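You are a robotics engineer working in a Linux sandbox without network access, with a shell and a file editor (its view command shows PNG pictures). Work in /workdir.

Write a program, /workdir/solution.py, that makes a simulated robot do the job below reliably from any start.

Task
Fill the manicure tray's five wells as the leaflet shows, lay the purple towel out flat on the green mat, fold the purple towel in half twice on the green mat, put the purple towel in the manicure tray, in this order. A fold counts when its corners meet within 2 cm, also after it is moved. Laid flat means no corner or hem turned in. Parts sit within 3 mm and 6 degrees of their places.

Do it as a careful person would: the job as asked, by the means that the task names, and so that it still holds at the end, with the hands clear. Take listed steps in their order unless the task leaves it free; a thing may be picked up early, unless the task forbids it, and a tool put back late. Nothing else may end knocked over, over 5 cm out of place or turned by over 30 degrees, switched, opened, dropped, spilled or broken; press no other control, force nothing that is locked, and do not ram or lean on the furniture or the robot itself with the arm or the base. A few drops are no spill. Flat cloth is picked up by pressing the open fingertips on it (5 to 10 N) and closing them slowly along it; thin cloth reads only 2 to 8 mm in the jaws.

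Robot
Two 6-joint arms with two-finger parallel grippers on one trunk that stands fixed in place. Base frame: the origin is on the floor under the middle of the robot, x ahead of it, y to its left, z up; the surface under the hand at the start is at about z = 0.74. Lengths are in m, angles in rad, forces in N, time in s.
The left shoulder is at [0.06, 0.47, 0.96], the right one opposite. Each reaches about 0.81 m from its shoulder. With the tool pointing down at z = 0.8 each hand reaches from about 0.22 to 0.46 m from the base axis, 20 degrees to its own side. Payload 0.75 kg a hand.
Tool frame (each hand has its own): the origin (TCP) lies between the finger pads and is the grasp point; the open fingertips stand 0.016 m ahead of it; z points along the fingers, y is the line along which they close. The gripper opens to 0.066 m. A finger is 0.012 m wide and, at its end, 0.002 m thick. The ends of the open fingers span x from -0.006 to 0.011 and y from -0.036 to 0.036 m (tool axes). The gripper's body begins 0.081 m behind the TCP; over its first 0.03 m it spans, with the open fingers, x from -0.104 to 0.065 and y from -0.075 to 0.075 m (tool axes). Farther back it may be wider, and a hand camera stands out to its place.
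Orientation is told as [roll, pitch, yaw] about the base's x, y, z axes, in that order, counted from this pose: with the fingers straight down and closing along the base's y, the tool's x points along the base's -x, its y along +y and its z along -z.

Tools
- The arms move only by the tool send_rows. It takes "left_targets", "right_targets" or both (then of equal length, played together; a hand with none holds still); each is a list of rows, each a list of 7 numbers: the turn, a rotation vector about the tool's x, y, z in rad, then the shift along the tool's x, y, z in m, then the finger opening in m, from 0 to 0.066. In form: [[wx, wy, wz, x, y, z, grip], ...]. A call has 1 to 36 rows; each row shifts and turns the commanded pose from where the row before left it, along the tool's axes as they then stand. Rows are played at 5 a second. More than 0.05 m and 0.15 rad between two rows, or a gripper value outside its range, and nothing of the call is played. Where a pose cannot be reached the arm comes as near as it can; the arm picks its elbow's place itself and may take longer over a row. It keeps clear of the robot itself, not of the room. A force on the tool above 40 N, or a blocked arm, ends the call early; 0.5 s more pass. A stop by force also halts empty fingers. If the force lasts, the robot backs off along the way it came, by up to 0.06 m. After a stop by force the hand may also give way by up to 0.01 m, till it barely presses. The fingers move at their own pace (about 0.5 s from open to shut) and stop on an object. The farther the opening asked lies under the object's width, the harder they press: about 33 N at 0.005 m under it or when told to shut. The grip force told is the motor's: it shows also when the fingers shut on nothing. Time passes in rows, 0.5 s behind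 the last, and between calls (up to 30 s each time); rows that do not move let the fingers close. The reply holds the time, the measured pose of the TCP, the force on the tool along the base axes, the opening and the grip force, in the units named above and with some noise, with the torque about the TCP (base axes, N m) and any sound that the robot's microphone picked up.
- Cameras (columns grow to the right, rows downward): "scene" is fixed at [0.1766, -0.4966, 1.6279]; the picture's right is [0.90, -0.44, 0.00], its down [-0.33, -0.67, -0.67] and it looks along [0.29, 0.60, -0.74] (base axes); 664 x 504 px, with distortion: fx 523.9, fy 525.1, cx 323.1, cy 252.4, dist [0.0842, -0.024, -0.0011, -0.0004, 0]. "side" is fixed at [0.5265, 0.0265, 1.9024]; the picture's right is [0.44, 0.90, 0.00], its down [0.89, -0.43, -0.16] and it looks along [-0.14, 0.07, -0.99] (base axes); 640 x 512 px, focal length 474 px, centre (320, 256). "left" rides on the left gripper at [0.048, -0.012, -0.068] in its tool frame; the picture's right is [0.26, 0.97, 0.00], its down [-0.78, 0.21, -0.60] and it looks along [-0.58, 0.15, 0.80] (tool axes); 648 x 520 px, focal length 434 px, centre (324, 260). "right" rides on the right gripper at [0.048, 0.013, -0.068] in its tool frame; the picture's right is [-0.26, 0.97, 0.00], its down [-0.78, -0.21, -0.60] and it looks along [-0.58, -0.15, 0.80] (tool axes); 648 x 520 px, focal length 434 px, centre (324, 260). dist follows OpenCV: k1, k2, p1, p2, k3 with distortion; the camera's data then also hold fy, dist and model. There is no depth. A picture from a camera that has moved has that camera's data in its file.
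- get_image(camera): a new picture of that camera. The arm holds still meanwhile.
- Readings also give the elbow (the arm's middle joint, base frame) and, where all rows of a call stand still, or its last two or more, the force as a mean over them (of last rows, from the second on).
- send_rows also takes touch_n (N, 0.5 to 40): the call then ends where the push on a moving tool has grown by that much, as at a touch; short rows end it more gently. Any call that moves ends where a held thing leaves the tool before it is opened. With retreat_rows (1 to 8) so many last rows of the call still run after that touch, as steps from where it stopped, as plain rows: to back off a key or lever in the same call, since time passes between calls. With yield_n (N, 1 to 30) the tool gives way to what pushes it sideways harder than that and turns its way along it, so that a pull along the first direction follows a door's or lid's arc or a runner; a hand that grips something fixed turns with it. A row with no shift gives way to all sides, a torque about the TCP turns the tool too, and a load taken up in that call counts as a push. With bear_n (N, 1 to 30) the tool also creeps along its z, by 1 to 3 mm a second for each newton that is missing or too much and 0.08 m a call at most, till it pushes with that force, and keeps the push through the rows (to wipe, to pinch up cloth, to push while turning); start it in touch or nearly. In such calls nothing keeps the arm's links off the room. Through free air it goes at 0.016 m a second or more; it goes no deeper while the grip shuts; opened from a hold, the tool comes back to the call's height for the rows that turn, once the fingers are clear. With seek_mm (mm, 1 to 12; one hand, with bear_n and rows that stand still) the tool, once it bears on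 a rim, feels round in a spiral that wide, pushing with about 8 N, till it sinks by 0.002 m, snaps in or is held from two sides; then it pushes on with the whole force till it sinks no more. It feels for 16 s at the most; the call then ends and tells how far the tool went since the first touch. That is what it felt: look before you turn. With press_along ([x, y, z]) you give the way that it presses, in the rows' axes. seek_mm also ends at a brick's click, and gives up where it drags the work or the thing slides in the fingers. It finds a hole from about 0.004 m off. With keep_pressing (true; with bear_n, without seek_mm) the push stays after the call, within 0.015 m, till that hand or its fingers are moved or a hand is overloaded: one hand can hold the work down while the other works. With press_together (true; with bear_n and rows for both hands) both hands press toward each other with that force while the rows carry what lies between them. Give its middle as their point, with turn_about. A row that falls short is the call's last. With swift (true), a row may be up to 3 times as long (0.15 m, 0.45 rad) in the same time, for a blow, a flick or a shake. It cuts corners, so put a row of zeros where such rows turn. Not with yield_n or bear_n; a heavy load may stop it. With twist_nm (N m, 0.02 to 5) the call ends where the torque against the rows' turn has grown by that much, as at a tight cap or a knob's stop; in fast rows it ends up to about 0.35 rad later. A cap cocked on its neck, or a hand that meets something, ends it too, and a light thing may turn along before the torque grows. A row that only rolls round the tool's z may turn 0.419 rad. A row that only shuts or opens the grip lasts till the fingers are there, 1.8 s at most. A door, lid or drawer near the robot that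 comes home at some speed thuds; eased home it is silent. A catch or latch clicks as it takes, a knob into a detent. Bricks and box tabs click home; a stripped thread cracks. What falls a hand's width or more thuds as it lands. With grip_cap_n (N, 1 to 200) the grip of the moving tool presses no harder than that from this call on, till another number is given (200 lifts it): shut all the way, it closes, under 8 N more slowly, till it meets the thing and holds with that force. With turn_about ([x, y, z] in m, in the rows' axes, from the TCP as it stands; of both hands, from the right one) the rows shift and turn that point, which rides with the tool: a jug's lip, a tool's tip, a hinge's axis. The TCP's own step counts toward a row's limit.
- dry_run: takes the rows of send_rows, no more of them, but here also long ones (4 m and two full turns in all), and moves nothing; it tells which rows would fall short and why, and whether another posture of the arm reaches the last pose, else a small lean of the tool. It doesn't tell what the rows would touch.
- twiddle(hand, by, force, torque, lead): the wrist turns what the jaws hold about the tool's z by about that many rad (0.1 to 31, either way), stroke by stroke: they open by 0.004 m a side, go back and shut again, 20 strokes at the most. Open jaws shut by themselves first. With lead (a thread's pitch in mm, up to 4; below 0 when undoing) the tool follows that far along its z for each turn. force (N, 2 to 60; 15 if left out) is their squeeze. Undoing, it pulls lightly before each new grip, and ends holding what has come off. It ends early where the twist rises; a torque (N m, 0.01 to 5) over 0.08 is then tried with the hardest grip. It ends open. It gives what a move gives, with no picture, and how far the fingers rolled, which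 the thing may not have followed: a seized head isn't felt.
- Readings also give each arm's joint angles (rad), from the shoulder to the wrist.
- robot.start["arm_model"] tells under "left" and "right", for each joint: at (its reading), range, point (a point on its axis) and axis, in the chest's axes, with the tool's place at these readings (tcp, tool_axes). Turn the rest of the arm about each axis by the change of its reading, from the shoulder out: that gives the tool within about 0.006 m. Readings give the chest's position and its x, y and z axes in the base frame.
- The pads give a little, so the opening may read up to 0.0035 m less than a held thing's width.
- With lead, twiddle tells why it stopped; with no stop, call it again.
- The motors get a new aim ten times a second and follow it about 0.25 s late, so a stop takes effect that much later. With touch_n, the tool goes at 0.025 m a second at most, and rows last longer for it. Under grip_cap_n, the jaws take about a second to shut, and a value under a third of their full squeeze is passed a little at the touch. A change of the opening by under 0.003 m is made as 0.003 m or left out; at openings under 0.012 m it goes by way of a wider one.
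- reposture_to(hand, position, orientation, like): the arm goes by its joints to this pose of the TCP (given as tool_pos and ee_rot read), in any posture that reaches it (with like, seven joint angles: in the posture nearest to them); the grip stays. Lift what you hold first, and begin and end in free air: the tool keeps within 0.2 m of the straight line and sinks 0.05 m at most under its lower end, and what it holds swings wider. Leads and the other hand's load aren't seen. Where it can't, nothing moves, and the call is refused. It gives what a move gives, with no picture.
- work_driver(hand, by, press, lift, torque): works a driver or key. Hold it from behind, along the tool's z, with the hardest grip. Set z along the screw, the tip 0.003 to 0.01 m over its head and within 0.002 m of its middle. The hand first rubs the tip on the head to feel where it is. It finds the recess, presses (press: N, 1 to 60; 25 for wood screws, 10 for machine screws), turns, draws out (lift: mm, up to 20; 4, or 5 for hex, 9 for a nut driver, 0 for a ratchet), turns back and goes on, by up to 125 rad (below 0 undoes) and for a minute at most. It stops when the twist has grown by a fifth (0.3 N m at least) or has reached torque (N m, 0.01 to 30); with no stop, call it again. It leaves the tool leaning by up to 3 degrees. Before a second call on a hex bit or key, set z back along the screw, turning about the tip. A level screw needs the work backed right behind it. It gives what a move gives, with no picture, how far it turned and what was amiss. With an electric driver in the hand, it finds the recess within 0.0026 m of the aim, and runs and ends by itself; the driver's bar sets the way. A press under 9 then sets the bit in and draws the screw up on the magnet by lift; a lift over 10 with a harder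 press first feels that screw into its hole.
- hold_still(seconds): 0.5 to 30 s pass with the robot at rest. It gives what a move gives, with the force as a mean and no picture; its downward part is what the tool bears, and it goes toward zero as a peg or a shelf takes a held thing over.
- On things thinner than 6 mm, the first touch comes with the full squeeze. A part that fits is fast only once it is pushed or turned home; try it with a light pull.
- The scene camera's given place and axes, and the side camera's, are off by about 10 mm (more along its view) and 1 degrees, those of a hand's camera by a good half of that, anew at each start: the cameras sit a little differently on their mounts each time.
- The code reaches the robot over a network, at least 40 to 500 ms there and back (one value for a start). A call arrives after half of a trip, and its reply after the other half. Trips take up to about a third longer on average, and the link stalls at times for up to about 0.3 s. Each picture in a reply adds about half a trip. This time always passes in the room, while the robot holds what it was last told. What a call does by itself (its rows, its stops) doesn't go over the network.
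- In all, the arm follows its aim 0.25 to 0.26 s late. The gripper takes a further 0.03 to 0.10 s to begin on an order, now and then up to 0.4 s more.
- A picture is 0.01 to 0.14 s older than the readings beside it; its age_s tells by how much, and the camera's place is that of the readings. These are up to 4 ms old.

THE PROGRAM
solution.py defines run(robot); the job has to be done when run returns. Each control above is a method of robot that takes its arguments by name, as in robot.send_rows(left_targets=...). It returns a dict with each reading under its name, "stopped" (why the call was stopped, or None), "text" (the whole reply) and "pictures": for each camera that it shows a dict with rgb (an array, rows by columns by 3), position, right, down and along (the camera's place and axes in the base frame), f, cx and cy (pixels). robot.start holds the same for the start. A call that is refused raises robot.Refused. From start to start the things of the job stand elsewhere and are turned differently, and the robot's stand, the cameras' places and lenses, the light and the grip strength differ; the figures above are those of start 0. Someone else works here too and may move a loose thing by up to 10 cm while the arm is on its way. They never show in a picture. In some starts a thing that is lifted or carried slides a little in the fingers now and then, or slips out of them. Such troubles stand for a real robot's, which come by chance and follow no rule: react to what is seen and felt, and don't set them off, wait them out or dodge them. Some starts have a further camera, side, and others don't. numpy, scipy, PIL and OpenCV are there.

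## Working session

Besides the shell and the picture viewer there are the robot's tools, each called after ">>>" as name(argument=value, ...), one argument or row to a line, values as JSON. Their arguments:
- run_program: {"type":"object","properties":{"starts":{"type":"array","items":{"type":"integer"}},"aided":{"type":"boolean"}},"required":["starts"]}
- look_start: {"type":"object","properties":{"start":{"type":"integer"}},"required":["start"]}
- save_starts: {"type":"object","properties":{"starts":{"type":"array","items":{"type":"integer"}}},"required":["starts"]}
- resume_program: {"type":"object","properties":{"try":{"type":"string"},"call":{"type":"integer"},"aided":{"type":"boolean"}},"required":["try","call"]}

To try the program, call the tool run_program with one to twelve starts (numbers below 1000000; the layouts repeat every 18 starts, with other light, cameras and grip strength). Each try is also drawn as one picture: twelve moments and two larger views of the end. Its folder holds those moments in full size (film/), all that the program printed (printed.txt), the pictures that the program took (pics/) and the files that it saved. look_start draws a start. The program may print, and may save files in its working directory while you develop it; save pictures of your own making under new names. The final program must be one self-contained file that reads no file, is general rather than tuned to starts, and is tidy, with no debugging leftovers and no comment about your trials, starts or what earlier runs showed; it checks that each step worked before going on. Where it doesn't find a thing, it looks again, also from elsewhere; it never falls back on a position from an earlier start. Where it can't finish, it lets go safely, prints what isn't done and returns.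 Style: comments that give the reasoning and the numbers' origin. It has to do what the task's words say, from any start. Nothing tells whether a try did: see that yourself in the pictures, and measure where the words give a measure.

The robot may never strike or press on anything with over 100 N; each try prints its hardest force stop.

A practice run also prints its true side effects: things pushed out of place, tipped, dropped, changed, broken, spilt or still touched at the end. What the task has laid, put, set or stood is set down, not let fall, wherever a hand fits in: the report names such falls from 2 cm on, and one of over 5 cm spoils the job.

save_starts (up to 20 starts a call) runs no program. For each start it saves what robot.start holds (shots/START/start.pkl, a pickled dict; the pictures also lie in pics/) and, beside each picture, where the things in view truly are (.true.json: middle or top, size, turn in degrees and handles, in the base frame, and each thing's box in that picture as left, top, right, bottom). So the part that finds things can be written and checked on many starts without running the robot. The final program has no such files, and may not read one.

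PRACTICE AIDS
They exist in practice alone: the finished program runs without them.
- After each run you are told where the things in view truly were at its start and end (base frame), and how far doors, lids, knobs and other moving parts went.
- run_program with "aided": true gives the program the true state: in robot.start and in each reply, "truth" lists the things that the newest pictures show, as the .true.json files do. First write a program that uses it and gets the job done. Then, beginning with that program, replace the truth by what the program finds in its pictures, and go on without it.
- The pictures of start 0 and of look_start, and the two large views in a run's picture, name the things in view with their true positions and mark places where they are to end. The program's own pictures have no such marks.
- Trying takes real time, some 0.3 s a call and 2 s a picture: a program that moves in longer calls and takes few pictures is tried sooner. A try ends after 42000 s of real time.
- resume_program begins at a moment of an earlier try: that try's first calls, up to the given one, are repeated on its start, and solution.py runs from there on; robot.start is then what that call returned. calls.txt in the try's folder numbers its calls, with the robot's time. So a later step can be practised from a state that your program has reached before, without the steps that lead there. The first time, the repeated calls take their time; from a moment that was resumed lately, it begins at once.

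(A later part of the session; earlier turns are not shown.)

```bash
cd /workdir && cat exp/dbg.py exp/e15.py mk.sh res.sh; ls runs | tail -12; nproc; df -h . | tail -1
```

```text
# ---- development only ----
import pickle, time, traceback
np.set_printoptions(precision=1, suppress=True, linewidth=200)
LOG=[]; TRUTH={}; T0=time.time()
def T_up(r):
    for t in r.get('truth') or []: TRUTH[t['name']+('T' if 'top' in t else '')]=t
class Spy:
    def __init__(s,robot): s._r=robot; s.start=robot.start; s.Refused=robot.Refused; s.n=0; s.t=0; T_up(robot.start)
    def __getattr__(s,name):
        def f(**kw):
            s.n+=1; r=getattr(s._r,name)(**kw); T_up(r); s.t=r.get('t',s.t)
            if name=='get_image': s.pic=r['pictures'][kw['camera']]
            ex={k:r[k] for k in r if k not in s.start and 'allow' not in k and 'mean' not in k and k not in('taken','truth','stops so far')}
            if ex or r['stopped']: note('!!',name,r['stopped'],ex)
            return r
        return f
SPY=None
import builtins
NOTES=[]
def note(*a): NOTES.append(' '.join(map(str,(f'[{SPY.n} {SPY.t:.0f}s v{len(LOG)}]',)+a)))
def print(*a,**k): note('##',*a)
_look=Rig.look
def look(self,camera,picture=None):
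    v=_look(self,camera,picture); p=dict(picture or SPY.pic)
    p['rgb']=cv2.imencode('.png',p['rgb'])[1]
    v.idx=len(LOG); e=dict(n=SPY.n,cam=camera,pic=p,truth=dict(TRUTH),x=self.cal.x.copy(),slot=self.cal.slot,tools={k:(self.tool(k).p,self.tool(k).R,self.width(k)) for k in SHOULDER})
    LOG.append(e); v.entry=e; LIVE.add(v)
    return v
import weakref
LIVE=weakref.WeakSet()
cv2.setNumThreads(1)
View.__del__=lambda v:hasattr(v,"entry") and freeze(v)
def freeze(v): v.entry.update(pose=(v.pose.p,v.pose.R),gains=v.gains,hidden=np.packbits(v.hidden),joints=v.joints)
Rig.look=look
def dump():
    for v in LIVE: freeze(v)
    pickle.dump(LOG,open('log.pkl','wb'))
def spied(f):
    def run(robot):
        global SPY
        SPY=Spy(robot)
        try: f(SPY)
        except Exception: note(traceback.format_exc()[-900:]);builtins.print(traceback.format_exc()[-200:])
        dump(); note('end real',round(time.time()-T0),'cpu',round(time.process_time()),'MB',__import__('resource').getrusage(0).ru_maxrss//1000);open('notes.txt','w').write('\n'.join(NOTES)+'\n');builtins.print(NOTES[-1])
    return run
NM=dict(zip(PARTS,['remover bottle','nail buffer block','cuticle cream jar','red polish bottle','pink polish bottle']))
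def true_pose(b,part):
    if NM[part] not in TRUTH: return None
    W=b.mat@Pose(at_height(TRUTH['green matT']['top'],.74),np.eye(3)).inv();t=TRUTH[NM[part]]
    return W@Pose(t['centre'],turn_z(np.radians(t['yaw']-90))),t['tilt']
def vs_truth(b,part,pose):
    t=true_pose(b,part)
    if t is None: return ''
    return 'err',(pose.outer(UP*part.height/2)-t[0].p)*1000,'yaw %.0f'%np.degrees(wrap(heading(pose.R[:,0])-heading(t[0].R[:,0]),np.pi/2 if part.square else 2*np.pi)),'tilt %.0f/%s'%(np.degrees(np.arccos(min(1,pose.R[2,2]))),t[1])
def hook(cls,name,after=None,before=None):
    f=getattr(cls,name)
    def g(self,*a,**k):
        if before: before(self,*a)
        r=f(self,*a,**k)
        if after: after(self,r,*a)
        return r
    setattr(cls,name,g)
_fp=fit_part;LAST=[0]
def fit_part(views,part,guesses,modes):
    pose,c=_fp(views,part,guesses,modes);LAST[0]=round(float(c),2)
    for v in views: v.entry['fit']=(PARTS.index(part),pose.p,pose.R,c,guesses[0].p,guesses[0].R,np.array(modes))
    return pose,c
hook(Filling,'locate',lambda s,r,p:note('locate',p.name,r.p*1000,LAST,*vs_truth(s.bench,p,r)))
hook(Filling,'plan',lambda s,r,*a:note('plan',r[0],'lean',LEANS[r[1][1]],r[2].p*1000))
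hook(Filling,'expect',lambda s,r,k,*a:note('expect',LAST,'miss',s.rig.miss(k)*1000))
hook(Filling,'measure_hold',lambda s,r,k,*a:note('hold',LAST,'w %.1f'%(s.rig.width(k)*1000),s.bench.loads[k][1].p*1000,'miss',s.rig.miss(k)*1000,*vs_truth(s.bench,s.bench.loads[k][0],r)))
hook(Filling,'release',before=lambda s,k,p:note('release miss',s.rig.miss(k)*1000,'tray',s.rig.cal.x[s.rig.cal.slot['tray']]*1000))
hook(Bench,'sweep',before=lambda s:note('sweep'))
def _mv(s,r,paths,step=0.03,*a):
    if step<=0.01 and VERB: note('   miss',*[s.miss(k)*1000 for k in paths])
VERB=[1]
hook(Rig,'follow',_mv)
def _tr(s,r,views):
    W=s.mat@Pose(at_height(TRUTH['green matT']['top'],.74),np.eye(3)).inv() if TRUTH else None
    for v in views: v.entry['x']=s.cal.x.copy()
    if W and VERB:
        t=W.inv()@s.tray;tt=TRUTH['manicure tray'];note('   reg',r,'tray err',(t.p-tt['centre'])[:2]*1000,'%.1f'%(np.degrees(heading(t.R[:,0]))-tt['yaw']),tt['centre'])
hook(Bench,'register',_tr)
import os,glob
def _enc(o):
    if isinstance(o,Pose): return ('P',o.p,o.R)
    if isinstance(o,Part): return ('Q',PARTS.index(o))
    if isinstance(o,dict): return ('D',[(_enc(k),_enc(v)) for k,v in o.items()])
    return ('V',o)
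def _dec(o):
    return Pose(o[1],o[2]) if o[0]=='P' else PARTS[o[1]] if o[0]=='Q' else {_dec(k):_dec(v) for k,v in o[1]} if o[0]=='D' else o[1]
def ckpt(b,tag,**extra):
    g=b.rig
    d=dict(tag=tag,t=SPY.t,q=np.r_[g.reply['left_joint angles'],g.reply['right_joint angles']],cal=_enc(vars(g.cal)),places=_enc(b.places),extra=_enc(extra),truth=dict(TRUTH),reply={k:v for k,v in g.reply.items() if k!='pictures'},
           rig=_enc({k:v for k,v in vars(g).items() if k not in('robot','reply','cal')}))
    pickle.dump(d,open(f'ckpt_{SPY.n}.pkl','wb'));note('CKPT',tag)
def restore(robot):
    s=robot.start;best=None
    C=[pickle.load(open(f,'rb')) for f in glob.glob('/workdir/runs/*/ckpt_*.pkl')] if not EMB else pickle.loads(__import__('base64').b64decode(EMB))
    q=np.r_[s['left_joint angles'],s['right_joint angles']] if 'left_joint angles' in s else None
    d=min(C,key=lambda d:abs(d['t']-s['t'])*.01+(0 if q is None else norm(d['q']-q)))
    note('restored',d['tag'],d['t'],s['t'],None if q is None else norm(d['q']-q))
    g=Rig.__new__(Rig);vars(g).update(_dec(d['rig']));g.robot=robot;g.reply=d['reply'];g.cal=Calibration.__new__(Calibration);vars(g.cal).update(_dec(d['cal']))
    b=Bench(g);b.places=_dec(d['places']);TRUTH.update({**d['truth'],**TRUTH})
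    return b,d['tag'],_dec(d['extra'])
EMB=None
def tw():
    t=TRUTH.get('purple towel')
    return '' if not t else ' '.join(','.join('%d'%round(x*1000-(740 if i==2 else 0)) for i,x in enumerate(c)) for c in t['own_corners'])+' open %s top %d'%(t['lies_open'],t['top_z']*1000-740)
SPYPICS=[1]
def _spy(s,tag,sides):
    if SPYPICS:
        for k in sides: s.rig.look(k)
    note('  ',tag,*['%s w%.1f f%.0f miss%s F%s'%(k[0],s.rig.width(k)*1000,s.rig.reply[k+'_finger_force'],s.rig.miss(k)[3:]*1000,s.rig.reply[k+'_contact_force']) for k in sides],tw())
Hands.spy=_spy
def _fpr(s,r,views,*a):
    for v in views: v.entry['pts']=[(at_height(s.outline[::2],MAT_Z+.002),(0,255,255))]
    note('footprint %.4f'%s.area,*['%d,%d:%d'%(*(c[0]*1000),np.degrees(c[2])) for c in s.corners()[:7]],'|',tw())
hook(Footprint,'__init__',_fpr)
hook(Towel,'hang',lambda s,r,k:note('hang',k,'L %.3f'%r,'nip',s.rig.tool(k).outer(NIP)*1000-[0,0,740],tw()))
hook(Towel,'free_hem',lambda s,r,f:note('free_hem',r and ({k:p.wide.p*1000 for k,p in r[0].items()},r[1:])))
hook(Towel,'lies_flat',lambda s,r,f:note('flat?',r,*(f.quad()*1000),cdist(f.quad(),f.outline).min(1)*1000))
_fc=find_corners
def find_corners(views,frame):
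    r=_fc(views,frame);note('corners',*[','.join('%d'%round(x) for x in (frame.inner(p)+[0,0,frame.p[2]-.74])*1000) for p in r])
    for v in views: v.entry.update(insp=((frame.p[:2],towards(heading(frame.R[:,0])+.85)),frame.p[2]))
    return r
hook(Towel,'loose_corners',lambda s,r,k,c:note('RESULT      measured %.1f'%(pdist(r).max()*1000)))
hook(Footprint,'oblong',before=lambda s,z:note('oblong',norm(s.quad()-np.roll(s.quad(),-1,0))*1000,'gap',np.percentile(hull_gap(s.outline,s.quad()),[0,100])*1000))
hook(Bench,'tray_in_place',lambda s,r,v:r or note('tray NOT in place'))
for _n in ('fold_lengthwise','fold_across','even_out','stow'):
    hook(Towel,_n,before=lambda s,q,*a,_n=_n:(note('quad',*(q*1000)),ckpt(s.bench,_n,q=(q,*a) if a else q)))
hook(Towel,'open_out',before=lambda s,f:ckpt(s.bench,'open_out',at=f.middle))
hook(Towel,'spread',before=lambda s,*a:ckpt(s.bench,'spread',at=s.last_seen))
def _spy(s,tag,sides):
    if tag in SPYPICS:
        for k in sides: s.rig.look(k)
    note('  ',tag,*['%s w%.1f nip%s miss%s'%(k[0],s.rig.width(k)*1000,(s.rig.tool(k).outer(NIP)*1000-[0,0,740]).round().astype(int),(s.rig.miss(k)[3:]*1000).round().astype(int)) for k in sides],tw() if tag in SPYPICS else '')
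Hands.spy=_spy
SPYPICS=['up','laid','high','draped']

def truthc(b):
    W=b.mat@Pose(at_height(TRUTH['green matT']['top'],.74),np.eye(3)).inv()
    return W.outer(np.array(TRUTH['purple towel']['own_corners']))
ORDER=[None]
def result(t,tag,q=None):
    if 'purple towel' not in TRUTH: return
    C=truthc(t.bench)*1000
    if tag=='fold1':
        F=ORDER[0]; o=np.argsort(F[:,1]); r,l=o[:2],o[2:]
        r=r[np.argsort(-F[r,0])]; l=l[np.argsort(F[l,0])]; ORDER.append(np.r_[r,l]); TRUTH['order']=ORDER[-1]
    C=C[TRUTH['order']]
    ax=np.array(axes_of(q))
    if norm(q[1]-q[0])>norm(q[3]-q[0]): ax=ax[::-1]
    D=(C[:,:2]-np.array(q[0])*1000)@ax.T
    f=lambda v:','.join('%d'%round(x) for x in v)
    note('RESULT',tag,'A',f(D[0]-D[1]),'B',f(D[3]-D[2]),*(['B-A',f((D[2]+D[3]-D[0]-D[1])/2),'SPREAD %.0f'%cdist(D,D).max()] if tag!='fold1' else []),'|',*[f(np.r_[d,c[2]-740]) for d,c in zip(D,C)],'|',*[f((p-q[0])@ax.T*1000) for p in q[1:]],'turn %.0f'%np.degrees(heading(ax[0])))
hook(Towel,'fold_lengthwise',lambda s,r,q:result(s,'fold1',r),lambda s,q:TRUTH and ORDER.__setitem__(0,truthc(s.bench)))
hook(Towel,'fold_across',lambda s,r,q:result(s,'fold2',r))
hook(Towel,'lay_packet',lambda s,r,c,w:result(s,'stow' if c[1]>.3 else 'even',r))
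def _hand(s,q):
    if 'purple towel' in TRUTH:
        C=truthc(s.bench);note('RESULT hand %+d'%np.sign(np.cross(C[1]-C[0],C[2]-C[1])[2]))
hook(Towel,'fold_lengthwise',before=_hand)
hook(Towel,'swing_packet',lambda s,r,*a:note('   w %.1f'%(s.rig.width('left')*1000)))
ATTEMPTS=3
_run=run
@spied
def run(robot):
    VERB.clear()
    if robot.start['t']<1: return _run(robot)
    b,tag,ex=restore(robot);t=Towel(b);exec(PRE)
    S=['fold_lengthwise','fold_across','even_out','stow']
    if tag in S:
        q=ex['q']
        for n in S[S.index(tag):]: q=getattr(t,n)(*(q if n=='stow' else [q]))
    else:
        t.last_seen=np.array(ex['at']);t.run()
    f=Filling(b)
    for p in PARTS: f.seat(p)
SPYPICS=[]
PRE=""
#!/bin/sh
cd /workdir; cat src/*.py exp/dbg.py exp/$1.py > solution.py; python3 -c "exec(open('solution.py').read())"; date
#!/bin/sh
# res.sh n : result lines of the n newest runs
cd /workdir; for d in $(ls runs | tail -$1); do echo $d; grep "RESULT\|Error\|Setback\|##$2" runs/$d/notes.txt | cut -c1-190; done
060_start31
061_start31
062_start31
063_start31
064_start31
065_start11
065_start14
065_start17
065_start28
065_start32
065_start34
065_start7
2
/dev/vda        252G  9.6G   72G  12% /
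```

```bash
cd /workdir && grep -v hold runs/065_start11/notes.txt | grep -v '^   ' | cut -c1-260 | tail -60
```

```text
[321 577s v116]    stretched l w3.5 nip[298 247 333] miss[-1 -1  1] r w2.2 nip[ 297 -121  333] miss[ 0 -2  1] 
[322 584s v116]    draped l w3.5 nip[662 245  25] miss[ 1  1 -2] r w2.2 nip[ 661 -119   22] miss[ 2 -3  1] 
[323 586s v116]    open l w21.6 nip[661 245  24] miss[ 2  1 -1] r w20.2 nip[ 660 -120   20] miss[ 2 -3  3] 
[328 594s v118] footprint 0.1142 687,257:94 398,-139:95 400,253:98 689,-77:121 590,-137:147 | 701,-135,6 697,256,11 406,255,8 404,-143,6 open 1.0 top 11
[332 604s v120] footprint 0.1172 687,257:95 398,-139:96 402,255:102 687,-133:103 | 701,-135,6 697,256,11 406,255,8 404,-143,6 open 1.0 top 11
[335 609s v122] footprint 0.1172 687,257:95 398,-139:96 400,255:101 687,-131:107 | 701,-135,6 697,256,11 406,255,8 404,-143,6 open 1.0 top 11
[335 609s v122] flat? True [ 397.2 -140.9] [ 692.3 -133.6] [691.9 258.8] [396.7 257.6] [1.9 4.8 4.7 4.2]
[335 609s v122] RESULT hand +1
[335 609s v122] quad [ 397.2 -140.9] [ 692.3 -133.6] [691.9 258.8] [396.7 257.6]
[335 609s v122] CKPT fold_lengthwise
[342 620s v122]    down r w36.1 nip[ 547 -114    6] miss[ -4  -3 -14] l w35.9 nip[546 237   0] miss[-1  1 -6] 
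[343 623s v122]    shut r w4.0 nip[ 550 -114    6] miss[ -6  -3 -14] l w3.7 nip[548 236   0] miss[-2  2 -6] 
[344 625s v122]    up r w3.7 nip[ 536 -119   28] miss[ 7  1 19] l w3.7 nip[540 239  34] miss[ 5 -1 14] 
[345 630s v122]    hung l w3.7 nip[288 264 178] miss[-1 -1  0] r w3.7 nip[286 -89 174] miss[ 1 -1  4] 
[347 637s v122]    open l w21.6 nip[526 264  25] miss[ 1 -2 -2] r w21.8 nip[522 -88  17] miss[ 5 -2  6] 
[352 645s v124] footprint 0.0579 539,-113:79 400,289:87 394,-105:94 537,277:100 | 404,-109,6 419,287,7 409,286,15 400,-110,12 open 0.5 top 31
[355 650s v126] footprint 0.0578 533,-111:87 402,287:94 394,-105:95 537,277:97 | 404,-109,6 419,287,7 409,286,15 400,-110,12 open 0.5 top 31
[358 654s v128] footprint 0.0577 537,277:97 394,-105:99 400,283:100 531,-103:107 | 404,-109,6 419,287,7 409,286,15 400,-110,12 open 0.5 top 31
[358 654s v128] oblong [144.5 390.  138.3 396.9] gap [-8. 13.]
[358 654s v128] RESULT fold1 A 4,1 B 10,1 | 2,2,6 -2,1,12 2,397,15 12,398,7 | 145,-1 141,389 3,397 turn -1
[358 654s v128] quad [ 393.  -109.4] [ 537.5 -111.7] [538.6 278.3] [400.5 287.3]
[358 654s v128] CKPT fold_across
[367 672s v128]    down l w51.0 nip[453 272  -1] miss[ 0  0 -1] 
[368 675s v128]    shut l w8.1 nip[455 252   0] miss[-1 -5 -1] 
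[369 677s v128]    up l w7.7 nip[447 250  39] miss[ 6 -3 11] 
[374 685s v128]    high l w6.6 nip[462  44 169] miss[-1 -3 -1] 
[378 693s v130] footprint 0.0825 486,428:39 348,443:42 394,-101:95 396,-103:95 537,-101:102 587,215:132 587,217:132 | 411,-102,6 442,70,173 419,53,192 400,-104,12 open 0.26 top 196
[384 705s v130]    laid l w6.4 nip[444 -53  20] miss[3 0 7] 
[385 706s v130]    open l w24.4 nip[444 -53  20] miss[2 0 7] 
[391 716s v132] footprint 0.0309 551,-91:99 392,85:106 537,81:111 404,-111:113 | 411,-102,6 414,-98,25 409,-116,19 401,-104,12 open 0.26 top 33
[395 725s v134] footprint 0.0299 541,-97:102 533,85:106 392,85:106 402,-111:107 | 411,-102,6 414,-98,25 409,-116,19 401,-104,12 open 0.26 top 33
[395 725s v134] oblong [152.3 192.2 151.3 201.8] gap [-6.3  2.4]
[395 725s v134] RESULT fold2 A 10,1 B 6,18 B-A 5,-4 SPREAD 19 | 8,14,6 -2,12,12 5,0,19 11,18,25 | 152,7 152,199 0,202 turn 3
[395 725s v134] quad [ 395.1 -115. ] [546.7 -99.8] [536.   92.1] [384.8  86.5]
[395 725s v134] CKPT even_out
[401 740s v137] corners 6,0,16 11,16,28 -3,12,11
[401 740s v137] RESULT      measured 18.2
[401 740s v137] quad [ 395.1 -115. ] [546.7 -99.8] [536.   92.1] [384.8  86.5]
[401 740s v137] CKPT stow
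[410 762s v138]    down l w65.8 nip[412 -90   5] miss[-3  2 -9] 
[411 766s v138]    shut l w8.8 nip[425 -74   8] miss[  3  13 -10] 
[412 768s v138]    up l w8.8 nip[424 -54  37] miss[ 3 -7 17] 
[413 773s v138]    w 8.8
[414 780s v138]    w 8.6
[418 788s v141]    w 8.6
[420 791s v141]    laid l w8.6 nip[512 384  25] miss[-1  0  0] 
[421 792s v141]    open l w26.6 nip[512 383  24] miss[-1  1  0] 
[425 802s v142] footprint 0.0308 655,424:95 597,573:100 496,342:101 470,539:114 624,388:142 | 585,373,9 511,352,23 504,339,16 497,353,12 open 0.27 top 57
[427 806s v143] footprint 0.0306 655,424:93 496,342:102 599,571:102 472,541:112 625,390:143 | 585,373,9 511,352,23 504,339,16 497,353,12 open 0.27 top 57
[427 806s v143] oblong [181.2 170.5 141.2 205.9] gap [-14.6  12.6]
[427 806s v143] RESULT stow A 90,1 B 10,11 B-A -36,-10 SPREAD 90 | 87,19,9 -3,18,12 1,3,16 10,14,23 | 175,47 158,217 17,205 turn 12
[433 816s v146] corners 0,2,18 10,14,25 8,18,14 1,3,12
[433 816s v146] RESULT      measured 17.9
[437 825s v148] locate remover bottle [684.1 574.1 747.3] [0.99] err [-0.4 -0.  -0.2] yaw 3 tilt 0/0
[441 832s v150] locate nail buffer [688.9 525.  747. ] [0.91] err [ 0.3  0.8 -1.1] yaw 0 tilt 0/0
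[445 839s v152] locate cream jar [694.3 472.  748.2] [0.99] err [-0.4 -0.1  0.2] yaw -10 tilt 0/0
[449 846s v154] locate red polish [698.7 419.7 747.6] [0.99] err [-0.1  0.5 -0.4] yaw 1 tilt 0/0
[453 854s v156] locate pink polish [703.3 372.  747.1] [1.0] err [-0.6 -0.2 -0.9] yaw 2 tilt 0/0
[453 854s v156] ## Done: the wells are filled, and the towel lies folded in the tray.
[454 858s v156] end real 1123 cpu 67 MB 305
```

```bash
cd /workdir && python3 show.py 3 0.8 065_11 141:147
```

```text
(no output)
```

View /workdir/v/m.png

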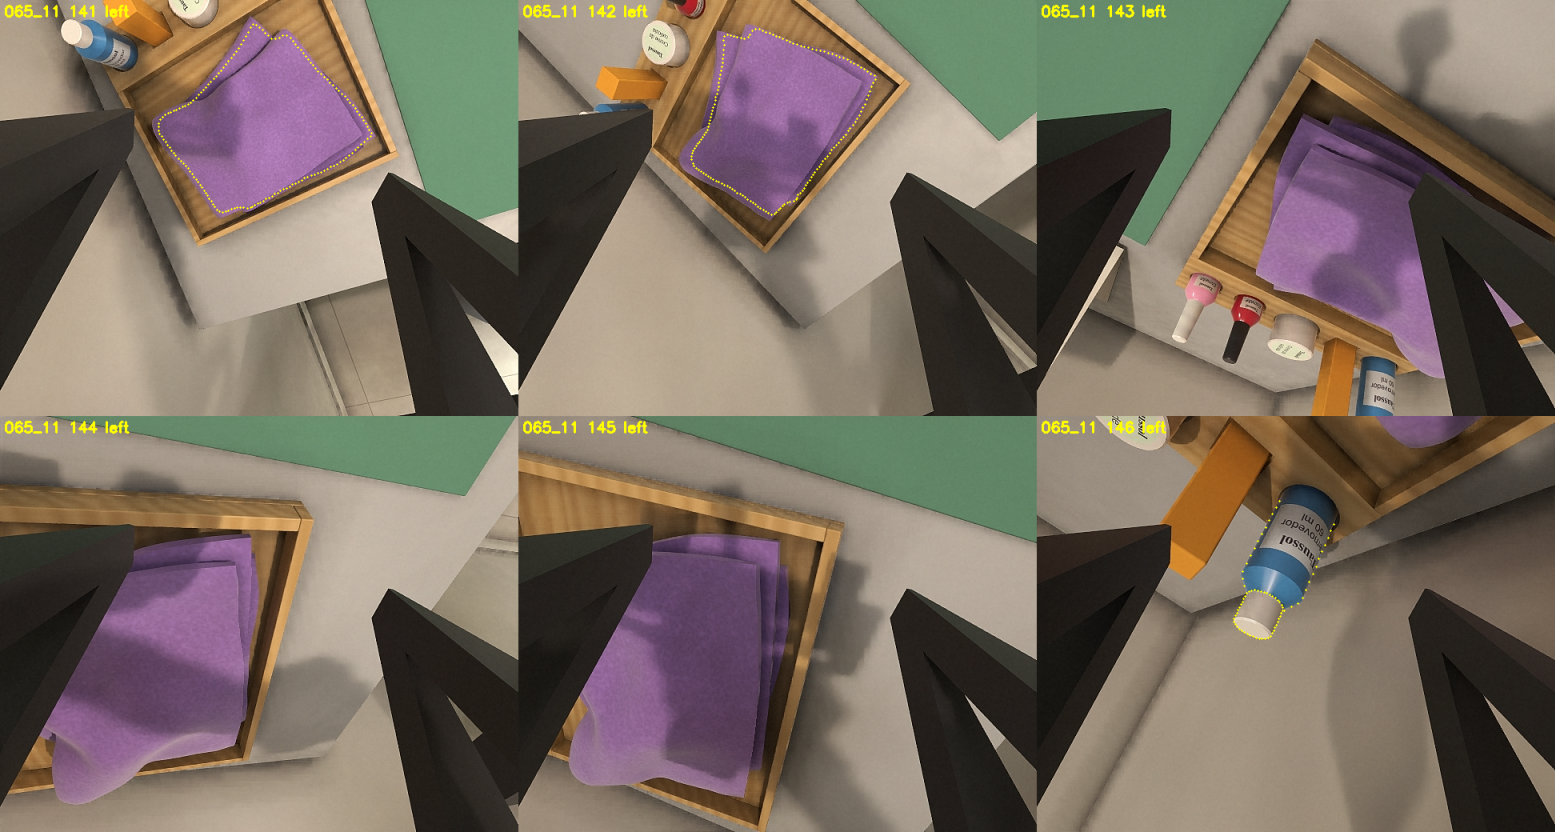

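```bash
cd /workdir && cat exp/e16.py; for d in 058 059 060 061 062 063 064; do echo $d; grep -h "RESULT\|VAR\|##\|   w \|oblong\|shut\|down" runs/${d}_*/notes.txt | grep -v hold | cut -c1-200 | tail -12; done
```

```text
@spied
def run(robot):
    VERB.clear()
    L=open('/workdir/queue.txt').read().strip().split('\n');open('/workdir/queue.txt','w').write('\n'.join(L[1:]));note('VAR',L[0]);OFF,ST=eval(L[0])
    b,tag,ex=restore(robot);t=Towel(b);h=t.hands;rig=b.rig;q=ex['q'];k='left'
    c,way=q[0],unit(q[2]-q[0])
    def say(tag):
        rig.look('right');D=(truthc(b)[TRUTH['order']]-at_height(c,.74))*1000;D[:,:2]=D[:,:2]@np.array([way,left_of(way)]).T
        n=(rig.tool(k).outer(NIP)-at_height(c,.74))*1000
        note(tag,'w%.1f'%(rig.width(k)*1000),'nip %d,%d,%d'%(n[:2]@way,n[:2]@left_of(way),n[2]),'F',rig.reply[k+'_contact_force'],*[','.join('%d'%round(x) for x in d) for d in D])
    plan=h.pinch_plan(k,c+OFF*way,way,4,.25);o=plan.opening
    R=turn(.012/o*at_height(left_of(plan.across),0.))@plan.wide.R;pin=c+(OFF+.05)*way;note('off',wrap(heading(plan.across)-heading(way)),R[2])
    T=[h.astride(at_height(pin+plan.across*(d-w*o),MAT_Z+rise),plan.across,R,w*o,roll) for w,d,rise,roll in ST]
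    b.travel({k:T[0].shifted(UP*.09),'right':b.hub('right')},TABLE_Z+.16,grips={k:o});rig.creep({k:T[0].shifted(UP*.03)},[.5,1.]);z=h.press_down({k:T[0]},.03)[k];say('down')
    rig.follow({k:[x.shifted(UP*z) for x in T[1:]]},.002,grips={k:0},grip_cap_n=200,rest=3);say('shut')
    h.holding[k]=wrap(h.yaw(k)-heading(plan.across));rig.trim[k][:]=0
    rig.follow({k:[T[-1].shifted(UP*.045)]},.012)
    t.swing_packet(c,way,[(.105,.12)],step=.018);say('one')
SPYPICS=[]
058
[11 1071s v2]    down l w51.6 nip[409 276   0] miss[-1 -1 -1] 
[12 1074s v2]    shut l w7.2 nip[410 255   1] miss[-2 -5 -1] 
[40 1109s v13] RESULT fold2 A 6,-7 B 0,25 B-A 3,-12 SPREAD 29 | 7,-4,6 1,3,7 7,-25,19 7,0,31 | 143,2 139,395 3,400 turn 0
059
[11 569s v2] down w45.2 f0 F [-4.5, 2.7, 19.4] M [0.55, 0.56, -0.08] miss [ 0.3  2.7  0.6 -0.3  0.1 -4.5]
[24 585s v2] down w45.8 f2 F [-3.5, 2.6, 23.5] M [0.84, 0.55, -0.07] miss [ 2.6 -2.3  2.  -0.4  1.2 -5.1]
[37 600s v2] down w45.1 f1 F [-2.0, 1.3, 18.8] M [0.55, 0.51, -0.13] miss [ 0.3 -1.4  0.5  0.5  1.1 -4.4]
[54 620s v2] down w46.1 f2 F [-4.9, 2.5, 23.0] M [0.68, 0.6, -0.06] miss [-3.4 -1.2 -3.1 -0.1 -0.3 -4.2]
[65 633s v2] down w45.2 f1 F [-2.8, 1.3, 15.6] M [0.48, 0.48, -0.05] miss [ 0.4  0.9 -4.9 -1.1 -0.1 -4.4]
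[79 652s v2] down w43.7 f2 F [-1.0, 2.1, 16.8] M [0.58, 0.36, -0.01] miss [ 2.2  7.2 -0.1  0.   0.3 -8.9]
060
[8 1003s v5] RESULT      measured 19.4
[15 1020s v5]    down l w64.4 nip[ 335 -108   14] miss[ -1   4 -15] 
[16 1025s v5]    shut l w8.6 nip[348 -91  13] miss[  5  15 -13] 
[18 1030s v5]    w 7.7
[24 1051s v7]    w 7.7
[25 1052s v7]    w 7.6
[26 1058s v7]    w 7.6
[35 1075s v9] oblong [152.7 190.2 122.7 191.4] gap [-7.7 20.5]
    corners = self.see(round_about(corner + 0.125 * way, 0.12), 0.28, MAT_Z + 0.014).oblong(TOWEL / 2)
  File "solution.py", line 1957, in oblong
061
[9 1002s v3] down w65.5 nip 30,-4,11 F [-1.3, -1.3, 12.7] 11,-7,6 5,3,13 5,-9,16 24,-1,25
062
[0 0s v0] VAR .016,((1,0,0,.1875),(0,0,.0072,.28))
[9 1002s v3] down w65.5 nip 30,-4,11 F [-1.3, -1.3, 12.7] 11,-7,6 5,3,13 5,-9,16 24,-1,25
[11 1007s v4] shut w9.9 nip 54,-6,13 F [3.7, -16.3, 8.6] 50,-16,9 47,2,27 45,-13,31 47,6,44
[13 1011s v4]    w 9.0
063
[0 0s v0] VAR .008,((1,0,0,.1875),(0,0,.002,.28))
[9 1002s v3] down w65.1 nip 24,-2,12 F [-5.9, 14.5, 16.3] 13,-3,6 8,7,13 7,-6,16 25,3,25
[11 1007s v4] shut w9.5 nip 42,-6,13 F [2.5, -15.8, 12.0] 39,-9,10 38,2,19 37,-11,24 40,-2,40
[13 1011s v4]    w 9.0
064
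[0 0s v0] VAR .012,((1,0,0,.1875),(0,0,.004,.5))
[9 1002s v3] down w64.9 nip 27,-2,12 F [-8.2, 19.4, 19.0] 11,-5,6 6,4,13 5,-9,16 23,0,25
[11 1007s v4] shut w9.5 nip 47,-5,12 F [-4.4, 8.2, 13.3] 37,-13,8 43,-1,17 38,-13,21 41,4,42
[13 1011s v4]    w 7.9
```

```bash
cd /workdir && for d in runs/065_*; do echo $d; grep -h "RESULT\|##\|   w \|oblong\|corners" $d/notes.txt | grep -v "hold" | cut -c1-170 | sed 's/^\[[0-9]* [0-9]*s //' ; done
```

```text
runs/065_start11
v122] RESULT hand +1
v128] oblong [144.5 390.  138.3 396.9] gap [-8. 13.]
v128] RESULT fold1 A 4,1 B 10,1 | 2,2,6 -2,1,12 2,397,15 12,398,7 | 145,-1 141,389 3,397 turn -1
v134] oblong [152.3 192.2 151.3 201.8] gap [-6.3  2.4]
v134] RESULT fold2 A 10,1 B 6,18 B-A 5,-4 SPREAD 19 | 8,14,6 -2,12,12 5,0,19 11,18,25 | 152,7 152,199 0,202 turn 3
v137] corners 6,0,16 11,16,28 -3,12,11
v137] RESULT      measured 18.2
v138]    w 8.8
v138]    w 8.6
v141]    w 8.6
v143] oblong [181.2 170.5 141.2 205.9] gap [-14.6  12.6]
v143] RESULT stow A 90,1 B 10,11 B-A -36,-10 SPREAD 90 | 87,19,9 -3,18,12 1,3,16 10,14,23 | 175,47 158,217 17,205 turn 12
v146] corners 0,2,18 10,14,25 8,18,14 1,3,12
v146] RESULT      measured 17.9
v156] ## Done: the wells are filled, and the towel lies folded in the tray.
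runs/065_start14
v122] RESULT hand +1
v128] oblong [144.2 382.6 147.9 396. ] gap [-15.7  15.6]
v128] RESULT fold1 A 3,1 B 5,3 | 1,1,6 -2,0,12 -3,394,20 2,397,9 | 144,7 146,389 -2,396 turn -2
v134] oblong [146.1 174.7 148.8 200.1] gap [-9.8  8.4]
v134] RESULT fold2 A 3,1 B 1,15 B-A 6,3 SPREAD 15 | 1,7,6 -2,6,11 4,1,16 6,16,24 | 146,3 147,178 -1,200 turn 1
v137] corners 6,17,25 4,0,16 -2,5,8
v137] RESULT      measured 17.1
v138]    w 9.7
v138]    w 9.7
v141]    w 9.7
v144] oblong [149.3 180.7 147.9 200.9] gap [-8.2  4.4]
v144] RESULT stow A 5,5 B -8,13 B-A 7,-4 SPREAD 16 | 6,17,9 1,12,13 15,3,19 6,17,30 | 147,28 147,209 -1,201 turn 2
v147] corners 1,10,14 14,1,22 6,16,32
v147] RESULT      measured 17.2
v157] ## Done: the wells are filled, and the towel lies folded in the tray.
runs/065_start17
v118] ## towel: the move was stopped: stopped in row 4 (left hand): the held thing left the tool; the commanded pose is now the measured one
v140] RESULT hand -1
v146] oblong [145.4 391.2 145.  396.2] gap [-12.4  10.2]
v146] RESULT fold1 A 5,2 B 6,2 | 5,1,6 0,-1,11 -1,395,10 5,397,7 | 145,3 145,394 0,396 turn -0
v150] oblong [150.6 190.3 148.4 203.3] gap [-4.2  3.8]
v150] RESULT fold2 A 6,2 B 3,15 B-A -5,3 SPREAD 15 | 9,8,6 3,6,12 -1,2,24 2,17,26 | 151,6 149,196 1,203 turn 1
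v153] corners 2,19,26 -2,5,16 3,20,20
v153] RESULT      measured 15.8
v154]    w 7.0
v154] ## towel: not all of its layers are in the fingers
v176] RESULT hand -1
v180] oblong [136.3 395.9 144.2 395.6] gap [-3.2  8.3]
v180] RESULT fold1 A 6,-2 B 8,3 | 6,-1,6 0,1,11 -4,394,10 4,398,6 | 136,2 140,398 -4,396 turn -2
v186] oblong [139.7 192.3 151.  203.5] gap [-4.   5.2]
v186] RESULT fold2 A 6,-1 B 6,17 B-A -2,2 SPREAD 18 | 7,7,6 1,8,11 -1,1,24 5,18,29 | 139,8 145,201 -6,203 turn -1
v189] corners -1,1,20 5,20,29 6,20,20 -1,5,14
v189] RESULT      measured 20.2
v189]    w 7.4
v189] ## towel: not all of its layers are in the fingers
v189] ## Not done: laying out, folding and putting away the towel (the towel could not be folded neatly and put in the tray).
runs/065_start28
v135] RESULT hand +1
v141] oblong [134.3 385.3 144.  395.3] gap [-8.4 14.7]
v141] RESULT fold1 A 9,0 B 6,3 | 9,1,6 0,1,20 -6,394,13 0,397,6 | 134,10 139,395 -5,395 turn -1
v145] oblong [143.5 187.3 147.4 204.1] gap [-6.1  4.1]
v145] RESULT fold2 A 9,2 B 2,16 B-A 1,1 SPREAD 16 | 7,7,6 -2,6,15 3,-1,20 4,15,28 | 143,8 145,195 -2,204 turn 2
v148] corners 4,15,25 3,-1,16 -3,6,11
v148] RESULT      measured 16.0
v149]    w 9.4
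v149]    w 9.4
v152]    w 9.2
v155] oblong [142.2 176.7 144.  205. ] gap [-5.   5.1]
v155] RESULT stow A 8,7 B -5,14 B-A -2,-1 SPREAD 15 | 9,13,13 1,7,21 5,2,26 0,16,34 | 139,28 142,205 -2,205 turn 3
v158] corners 0,6,19 5,0,25 0,14,34
v158] RESULT      measured 14.9
v168] ## Done: the wells are filled, and the towel lies folded in the tray.
runs/065_start32
v76] ## nail buffer: it did not go down into its well
v156] RESULT hand -1
v160] oblong [145.2 389.  146.9 390.7] gap [-8.7  9.9]
v160] RESULT fold1 A 0,0 B 8,3 | -1,0,6 -1,0,12 -3,393,12 5,396,6 | 145,2 146,391 -1,391 turn -0
v166] oblong [146.2 191.8 147.3 199.2] gap [-4.7  1.5]
v166] RESULT fold2 A 1,0 B 8,16 B-A 4,1 SPREAD 18 | 0,6,6 -1,6,12 0,-1,21 8,15,28 | 146,2 147,194 -1,199 turn -1
v169] corners 0,-1,19 8,15,29 -1,-2,25 0,6,4 11,14,22
v169] RESULT      measured 20.0
v169]    w 8.6
v169]    w 8.6
v169]    w 8.6
v173] oblong [149.2 196.3 144.9 193.3] gap [-9.9  2.8]
v173] RESULT even A 4,1 B 2,12 B-A 7,-3 SPREAD 12 | 1,10,6 -3,10,11 5,1,15 7,13,30 | 149,-3 147,193 2,193 turn 5
v176] corners -5,9,11 4,-1,14 6,13,31 7,14,25
v176] RESULT      measured 16.3
v177]    w 9.7
v177]    w 9.7
v180]    w 9.7
v183] oblong [145.9 188.2 143.9 203.2] gap [-3.3  3.2]
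v183] RESULT stow A 4,8 B 0,10 B-A 2,-7 SPREAD 16 | 3,16,9 0,8,13 4,0,14 3,10,29 | 145,14 145,202 1,203 turn -2
v186] corners 3,-2,16 3,8,32
v186] RESULT      measured 10.0
v196] ## Done: the wells are filled, and the towel lies folded in the tray.
runs/065_start34
v135] RESULT hand +1
v139] oblong [134.6 383.7 146.1 392.3] gap [-10.9  15.5]
v139] RESULT fold1 A 2,-3 B 5,-1 | 2,-3,6 0,0,11 -7,393,13 -2,392,6 | 134,7 140,391 -6,392 turn 0
v143] oblong [152.2 177.  151.5 218.7] gap [-8.1 16.9]
v143] RESULT fold2 A 2,-3 B 6,22 B-A 20,-15 SPREAD 33 | -16,27,6 -19,30,11 0,3,18 6,25,31 | 151,19 150,196 1,219 turn 10
v146] corners 1,2,16 -19,30,13 6,25,28 -16,27,4 -1,1,23
v146] RESULT      measured 34.4
v146] ## towel: its corners do not meet
v184] RESULT hand -1
v190] oblong [130.2 382.8 146.1 392.6] gap [-11.1  19.2]
v190] RESULT fold1 A 3,-2 B 3,1 | 3,-1,13 0,1,22 -9,393,12 -6,394,6 | 130,8 138,391 -8,393 turn -0
v194] oblong [146.2 194.  149.2 208.5] gap [-4.8  3.7]
v194] RESULT fold2 A 4,-1 B 6,17 B-A 8,-12 SPREAD 22 | 1,19,9 -3,21,15 3,0,16 9,17,32 | 146,8 148,202 -1,209 turn 5
v197] corners 3,0,14 10,17,28 -4,21,13 2,-1,20 12,19,17
v197] RESULT      measured 27.7
v197]    w 8.1
v197]    w 8.1
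v197]    w 7.8
v199] oblong [149.3 187.8 145.2 173. ] gap [-6.1  5.7]
v199] RESULT even A 6,6 B -5,11 B-A 6,-26 SPREAD 35 | 2,27,7 -4,21,14 8,-7,9 3,4,24 | 149,1 147,189 3,173 turn 18
v202] corners 7,-8,13 -4,21,11 2,3,28
v202] RESULT      measured 35.2
v202] ## towel: its corners do not meet
v244] RESULT hand -1
v250] oblong [147.1 384.2 146.  394.2] gap [-13.4  14.5]
v250] RESULT fold1 A 3,1 B 4,4 | 2,1,6 -1,0,15 0,393,11 4,397,7 | 147,6 146,390 0,394 turn 1
v254] oblong [144.9 191.9 147.9 209. ] gap [-5.3  3.2]
v254] RESULT fold2 A 4,1 B 10,21 B-A 8,3 SPREAD 24 | 2,12,6 -2,11,13 2,4,20 12,25,38 | 145,8 146,200 -1,209 turn 4
v257] corners 2,4,17 -2,12,10 17,26,19 12,25,35 1,3,23 2,13,4
v257] RESULT      measured 28.0
v257]    w 9.6
v257]    w 9.6
v257]    w 9.3
v259] oblong [149.1 192.3 145.7 174.9] gap [-8.5  2.6]
v259] RESULT even A 5,9 B 5,9 B-A 8,-12 SPREAD 21 | 2,24,6 -3,15,9 5,3,7 10,12,32 | 149,2 147,194 2,175 turn 13
v262] corners 4,2,8 9,12,31
v262] RESULT      measured 11.2
v263]    w 9.6
v263]    w 9.3
v266]    w 9.3
v269] oblong [152.4 186.4 146.6 207.3] gap [-6.5  3.6]
v269] RESULT stow A -1,10 B -1,11 B-A 8,-12 SPREAD 24 | -2,24,9 0,14,11 7,1,12 6,12,32 | 151,18 149,204 2,207 turn -12
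v272] corners 7,0,13 -2,12,14 5,12,30 16,18,13
v272] RESULT      measured 20.1
v272] ## towel: its corners have come apart in the tray
v272] ## Not done: laying out, folding and putting away the towel (the towel could not be folded neatly and put in the tray).
runs/065_start7
v128] RESULT hand +1
v132] oblong [144.2 390.4 139.3 401.9] gap [-8.2 12.8]
v132] RESULT fold1 A 9,-5 B 2,-5 | 9,3,6 0,8,7 1,404,12 3,399,7 | 144,9 142,399 2,402 turn 0
v138] oblong [142.5 196.5 149.5 205. ] gap [-7.9  3.6]
v138] RESULT fold2 A 9,-5 B 9,22 B-A 7,9 SPREAD 24 | 7,0,6 -2,5,7 5,1,26 14,23,28 | 143,-2 146,194 -3,205 turn 2
v141] corners -2,4,7 4,-2,26 13,23,29 7,-1,4
v141] RESULT      measured 26.6
v141]    w 9.6
v141]    w 9.6
v141]    w 9.6
v143] oblong [158.6 201.7 147.9 168.9] gap [-12.6   8.5]
v143] ## towel: it does not lie neatly folded
v165] RESULT hand -1
v169] oblong [125.7 384.1 145.3 397.8] gap [-6.4 16. ]
v169] RESULT fold1 A 8,3 B 8,7 | 8,3,6 1,0,11 -11,393,17 -3,400,6 | 125,10 135,394 -10,398 turn 0
v173] oblong [142.3 190.5 147.1 208.2] gap [-6.1  2.2]
v173] RESULT fold2 A 9,2 B 7,16 B-A 2,0 SPREAD 17 | 8,11,6 -1,9,11 1,3,16 8,18,27 | 142,6 144,197 -2,208 turn 4
v176] corners 1,3,14 9,18,25
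v176] RESULT      measured 17.0
v177]    w 9.0
v177]    w 8.8
v180]    w 8.8
v184] oblong [147.8 189.9 147.5 201.8] gap [-7.7  6. ]
v184] RESULT stow A 3,7 B 3,10 B-A 2,-5 SPREAD 14 | 1,16,9 -2,8,13 0,1,16 3,12,33 | 148,7 148,197 0,202 turn -6
v187] corners 0,0,18 3,12,30
v187] RESULT      measured 12.4
v197] ## Done: the wells are filled, and the towel lies folded in the tray.
```

```bash
cd /workdir && grep -h "one\|shut\|half" runs/06[1-4]_*/notes.txt | cut -c1-200; python3 show.py 4 0.6 061_31 4:7 062_31 4 063_31 4 064_31 4 2>&1 | tail -3; cat show.py | head -40
```

```text
[12 1007s v4] !! send_rows stopped in row 6 (left hand): the held thing left the tool; the commanded pose is now the measured one {'stopped in row 6 (left hand)': 'the held thing left the tool; the co
<run_path>.Setback: the move was stopped: stopped in row 6 (left hand): the held thing left the tool; the commanded pose is now the measured one
[11 1007s v4] shut w9.9 nip 54,-6,13 F [3.7, -16.3, 8.6] 50,-16,9 47,2,27 45,-13,31 47,6,44
[14 1011s v5] one w9.0 nip 110,2,104 F [0.0, -0.8, -5.4] 103,-3,101 106,6,123 105,-9,122 111,4,140
[11 1007s v4] shut w9.5 nip 42,-6,13 F [2.5, -15.8, 12.0] 39,-9,10 38,2,19 37,-11,24 40,-2,40
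[14 1011s v5] one w9.0 nip 110,3,103 F [4.7, -8.7, -4.1] 106,3,101 108,9,114 107,-4,113 113,-2,129
[11 1007s v4] shut w9.5 nip 47,-5,12 F [-4.4, 8.2, 13.3] 37,-13,8 43,-1,17 38,-13,21 41,4,42
[14 1011s v5] one w7.9 nip 111,3,103 F [8.3, -12.0, -4.1] 8,7,6 108,5,114 105,-8,114 113,-1,137
    e=L[i];p=dict(e['pic']);p['rgb']=cv2.imdecode(p['rgb'],1)
      ~^^^
IndexError: list index out of range
"""show.py run cols scale idx... : logged views with overlays"""
import sys,os
from dev import *
G={};exec(lib(),G);globals().update({k:v for k,v in G.items() if k[:2]!='__'})
def draw(v):
    e=v.e;im=v.bgr.copy()
    fr={k:Pose(at_height(e['x'][e['slot'][k]],.74),turn_z(e['x'][e['slot'][k]][2])) for k in LANDMARKS}
    if os.environ.get('T'):
        mark_landmark(v,'tray',fr['tray'],.12)
        if 'tray' in v.marks: dots(im,v.project(v.pose.outer(v.marks['tray'])),(0,0,255),1)
        P=np.vstack([fr['tray'].outer(rect(np.zeros(3),LANDMARKS['tray'],0,.022,60))]+[fr['tray'].outer(at_height(p.well.p[:2]+(circle(4)*1.414 if p.square else circle(24))*(p.radius+.002),.022)) for p in PARTS])
        dots(im,v.project(P),(255,255,0),1)
    if 'fit' in e:
        p=PARTS[e['fit'][0]];P=Pose(*e['fit'][1:3]);dots(im,v.project(P.outer(rim(v,p,P)[0])),(0,255,255),1)
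    for pts,col in e.get('pts',[]): dots(im,v.project(np.array(pts)),col,3 if len(pts)<10 else 1)
    if os.environ.get('C') and 'purple towel' in e['truth']:
        for k,q in enumerate(v.project(np.array(e['truth']['purple towel']['own_corners']))):
            dots(im,q,(0,255,0),2);cv2.putText(im,str(k),tuple(np.clip(q+4,-99,999).astype(int).tolist()),0,.6,(0,255,0),2)
    return im
if __name__=='__main__':
    if os.path.exists('v/m.png'): os.remove('v/m.png')
    ims=[];lab=[]
    for a in sys.argv[3:]:
        if '_' in a: V=views_of(a.replace('_','_start'),G);r=a;continue
        for i in (range(*map(int,a.split(':'))) if ':' in a else [int(a)]):
            ims.append(draw(V[i]));lab.append(f'{r} {i} {V.log[i]["cam"]}')
    mont(ims,int(sys.argv[1]),'v/m.png',float(sys.argv[2]),lab)
```

View /workdir/v/m.png

```text
The path /workdir/v/m.png does not exist. Please provide a valid path.
```

```bash
cd /workdir && C=1 python3 show.py 3 0.7 062_31 4 063_31 4 064_31 4 2>&1 | tail -3
```

```text
(no output)
```

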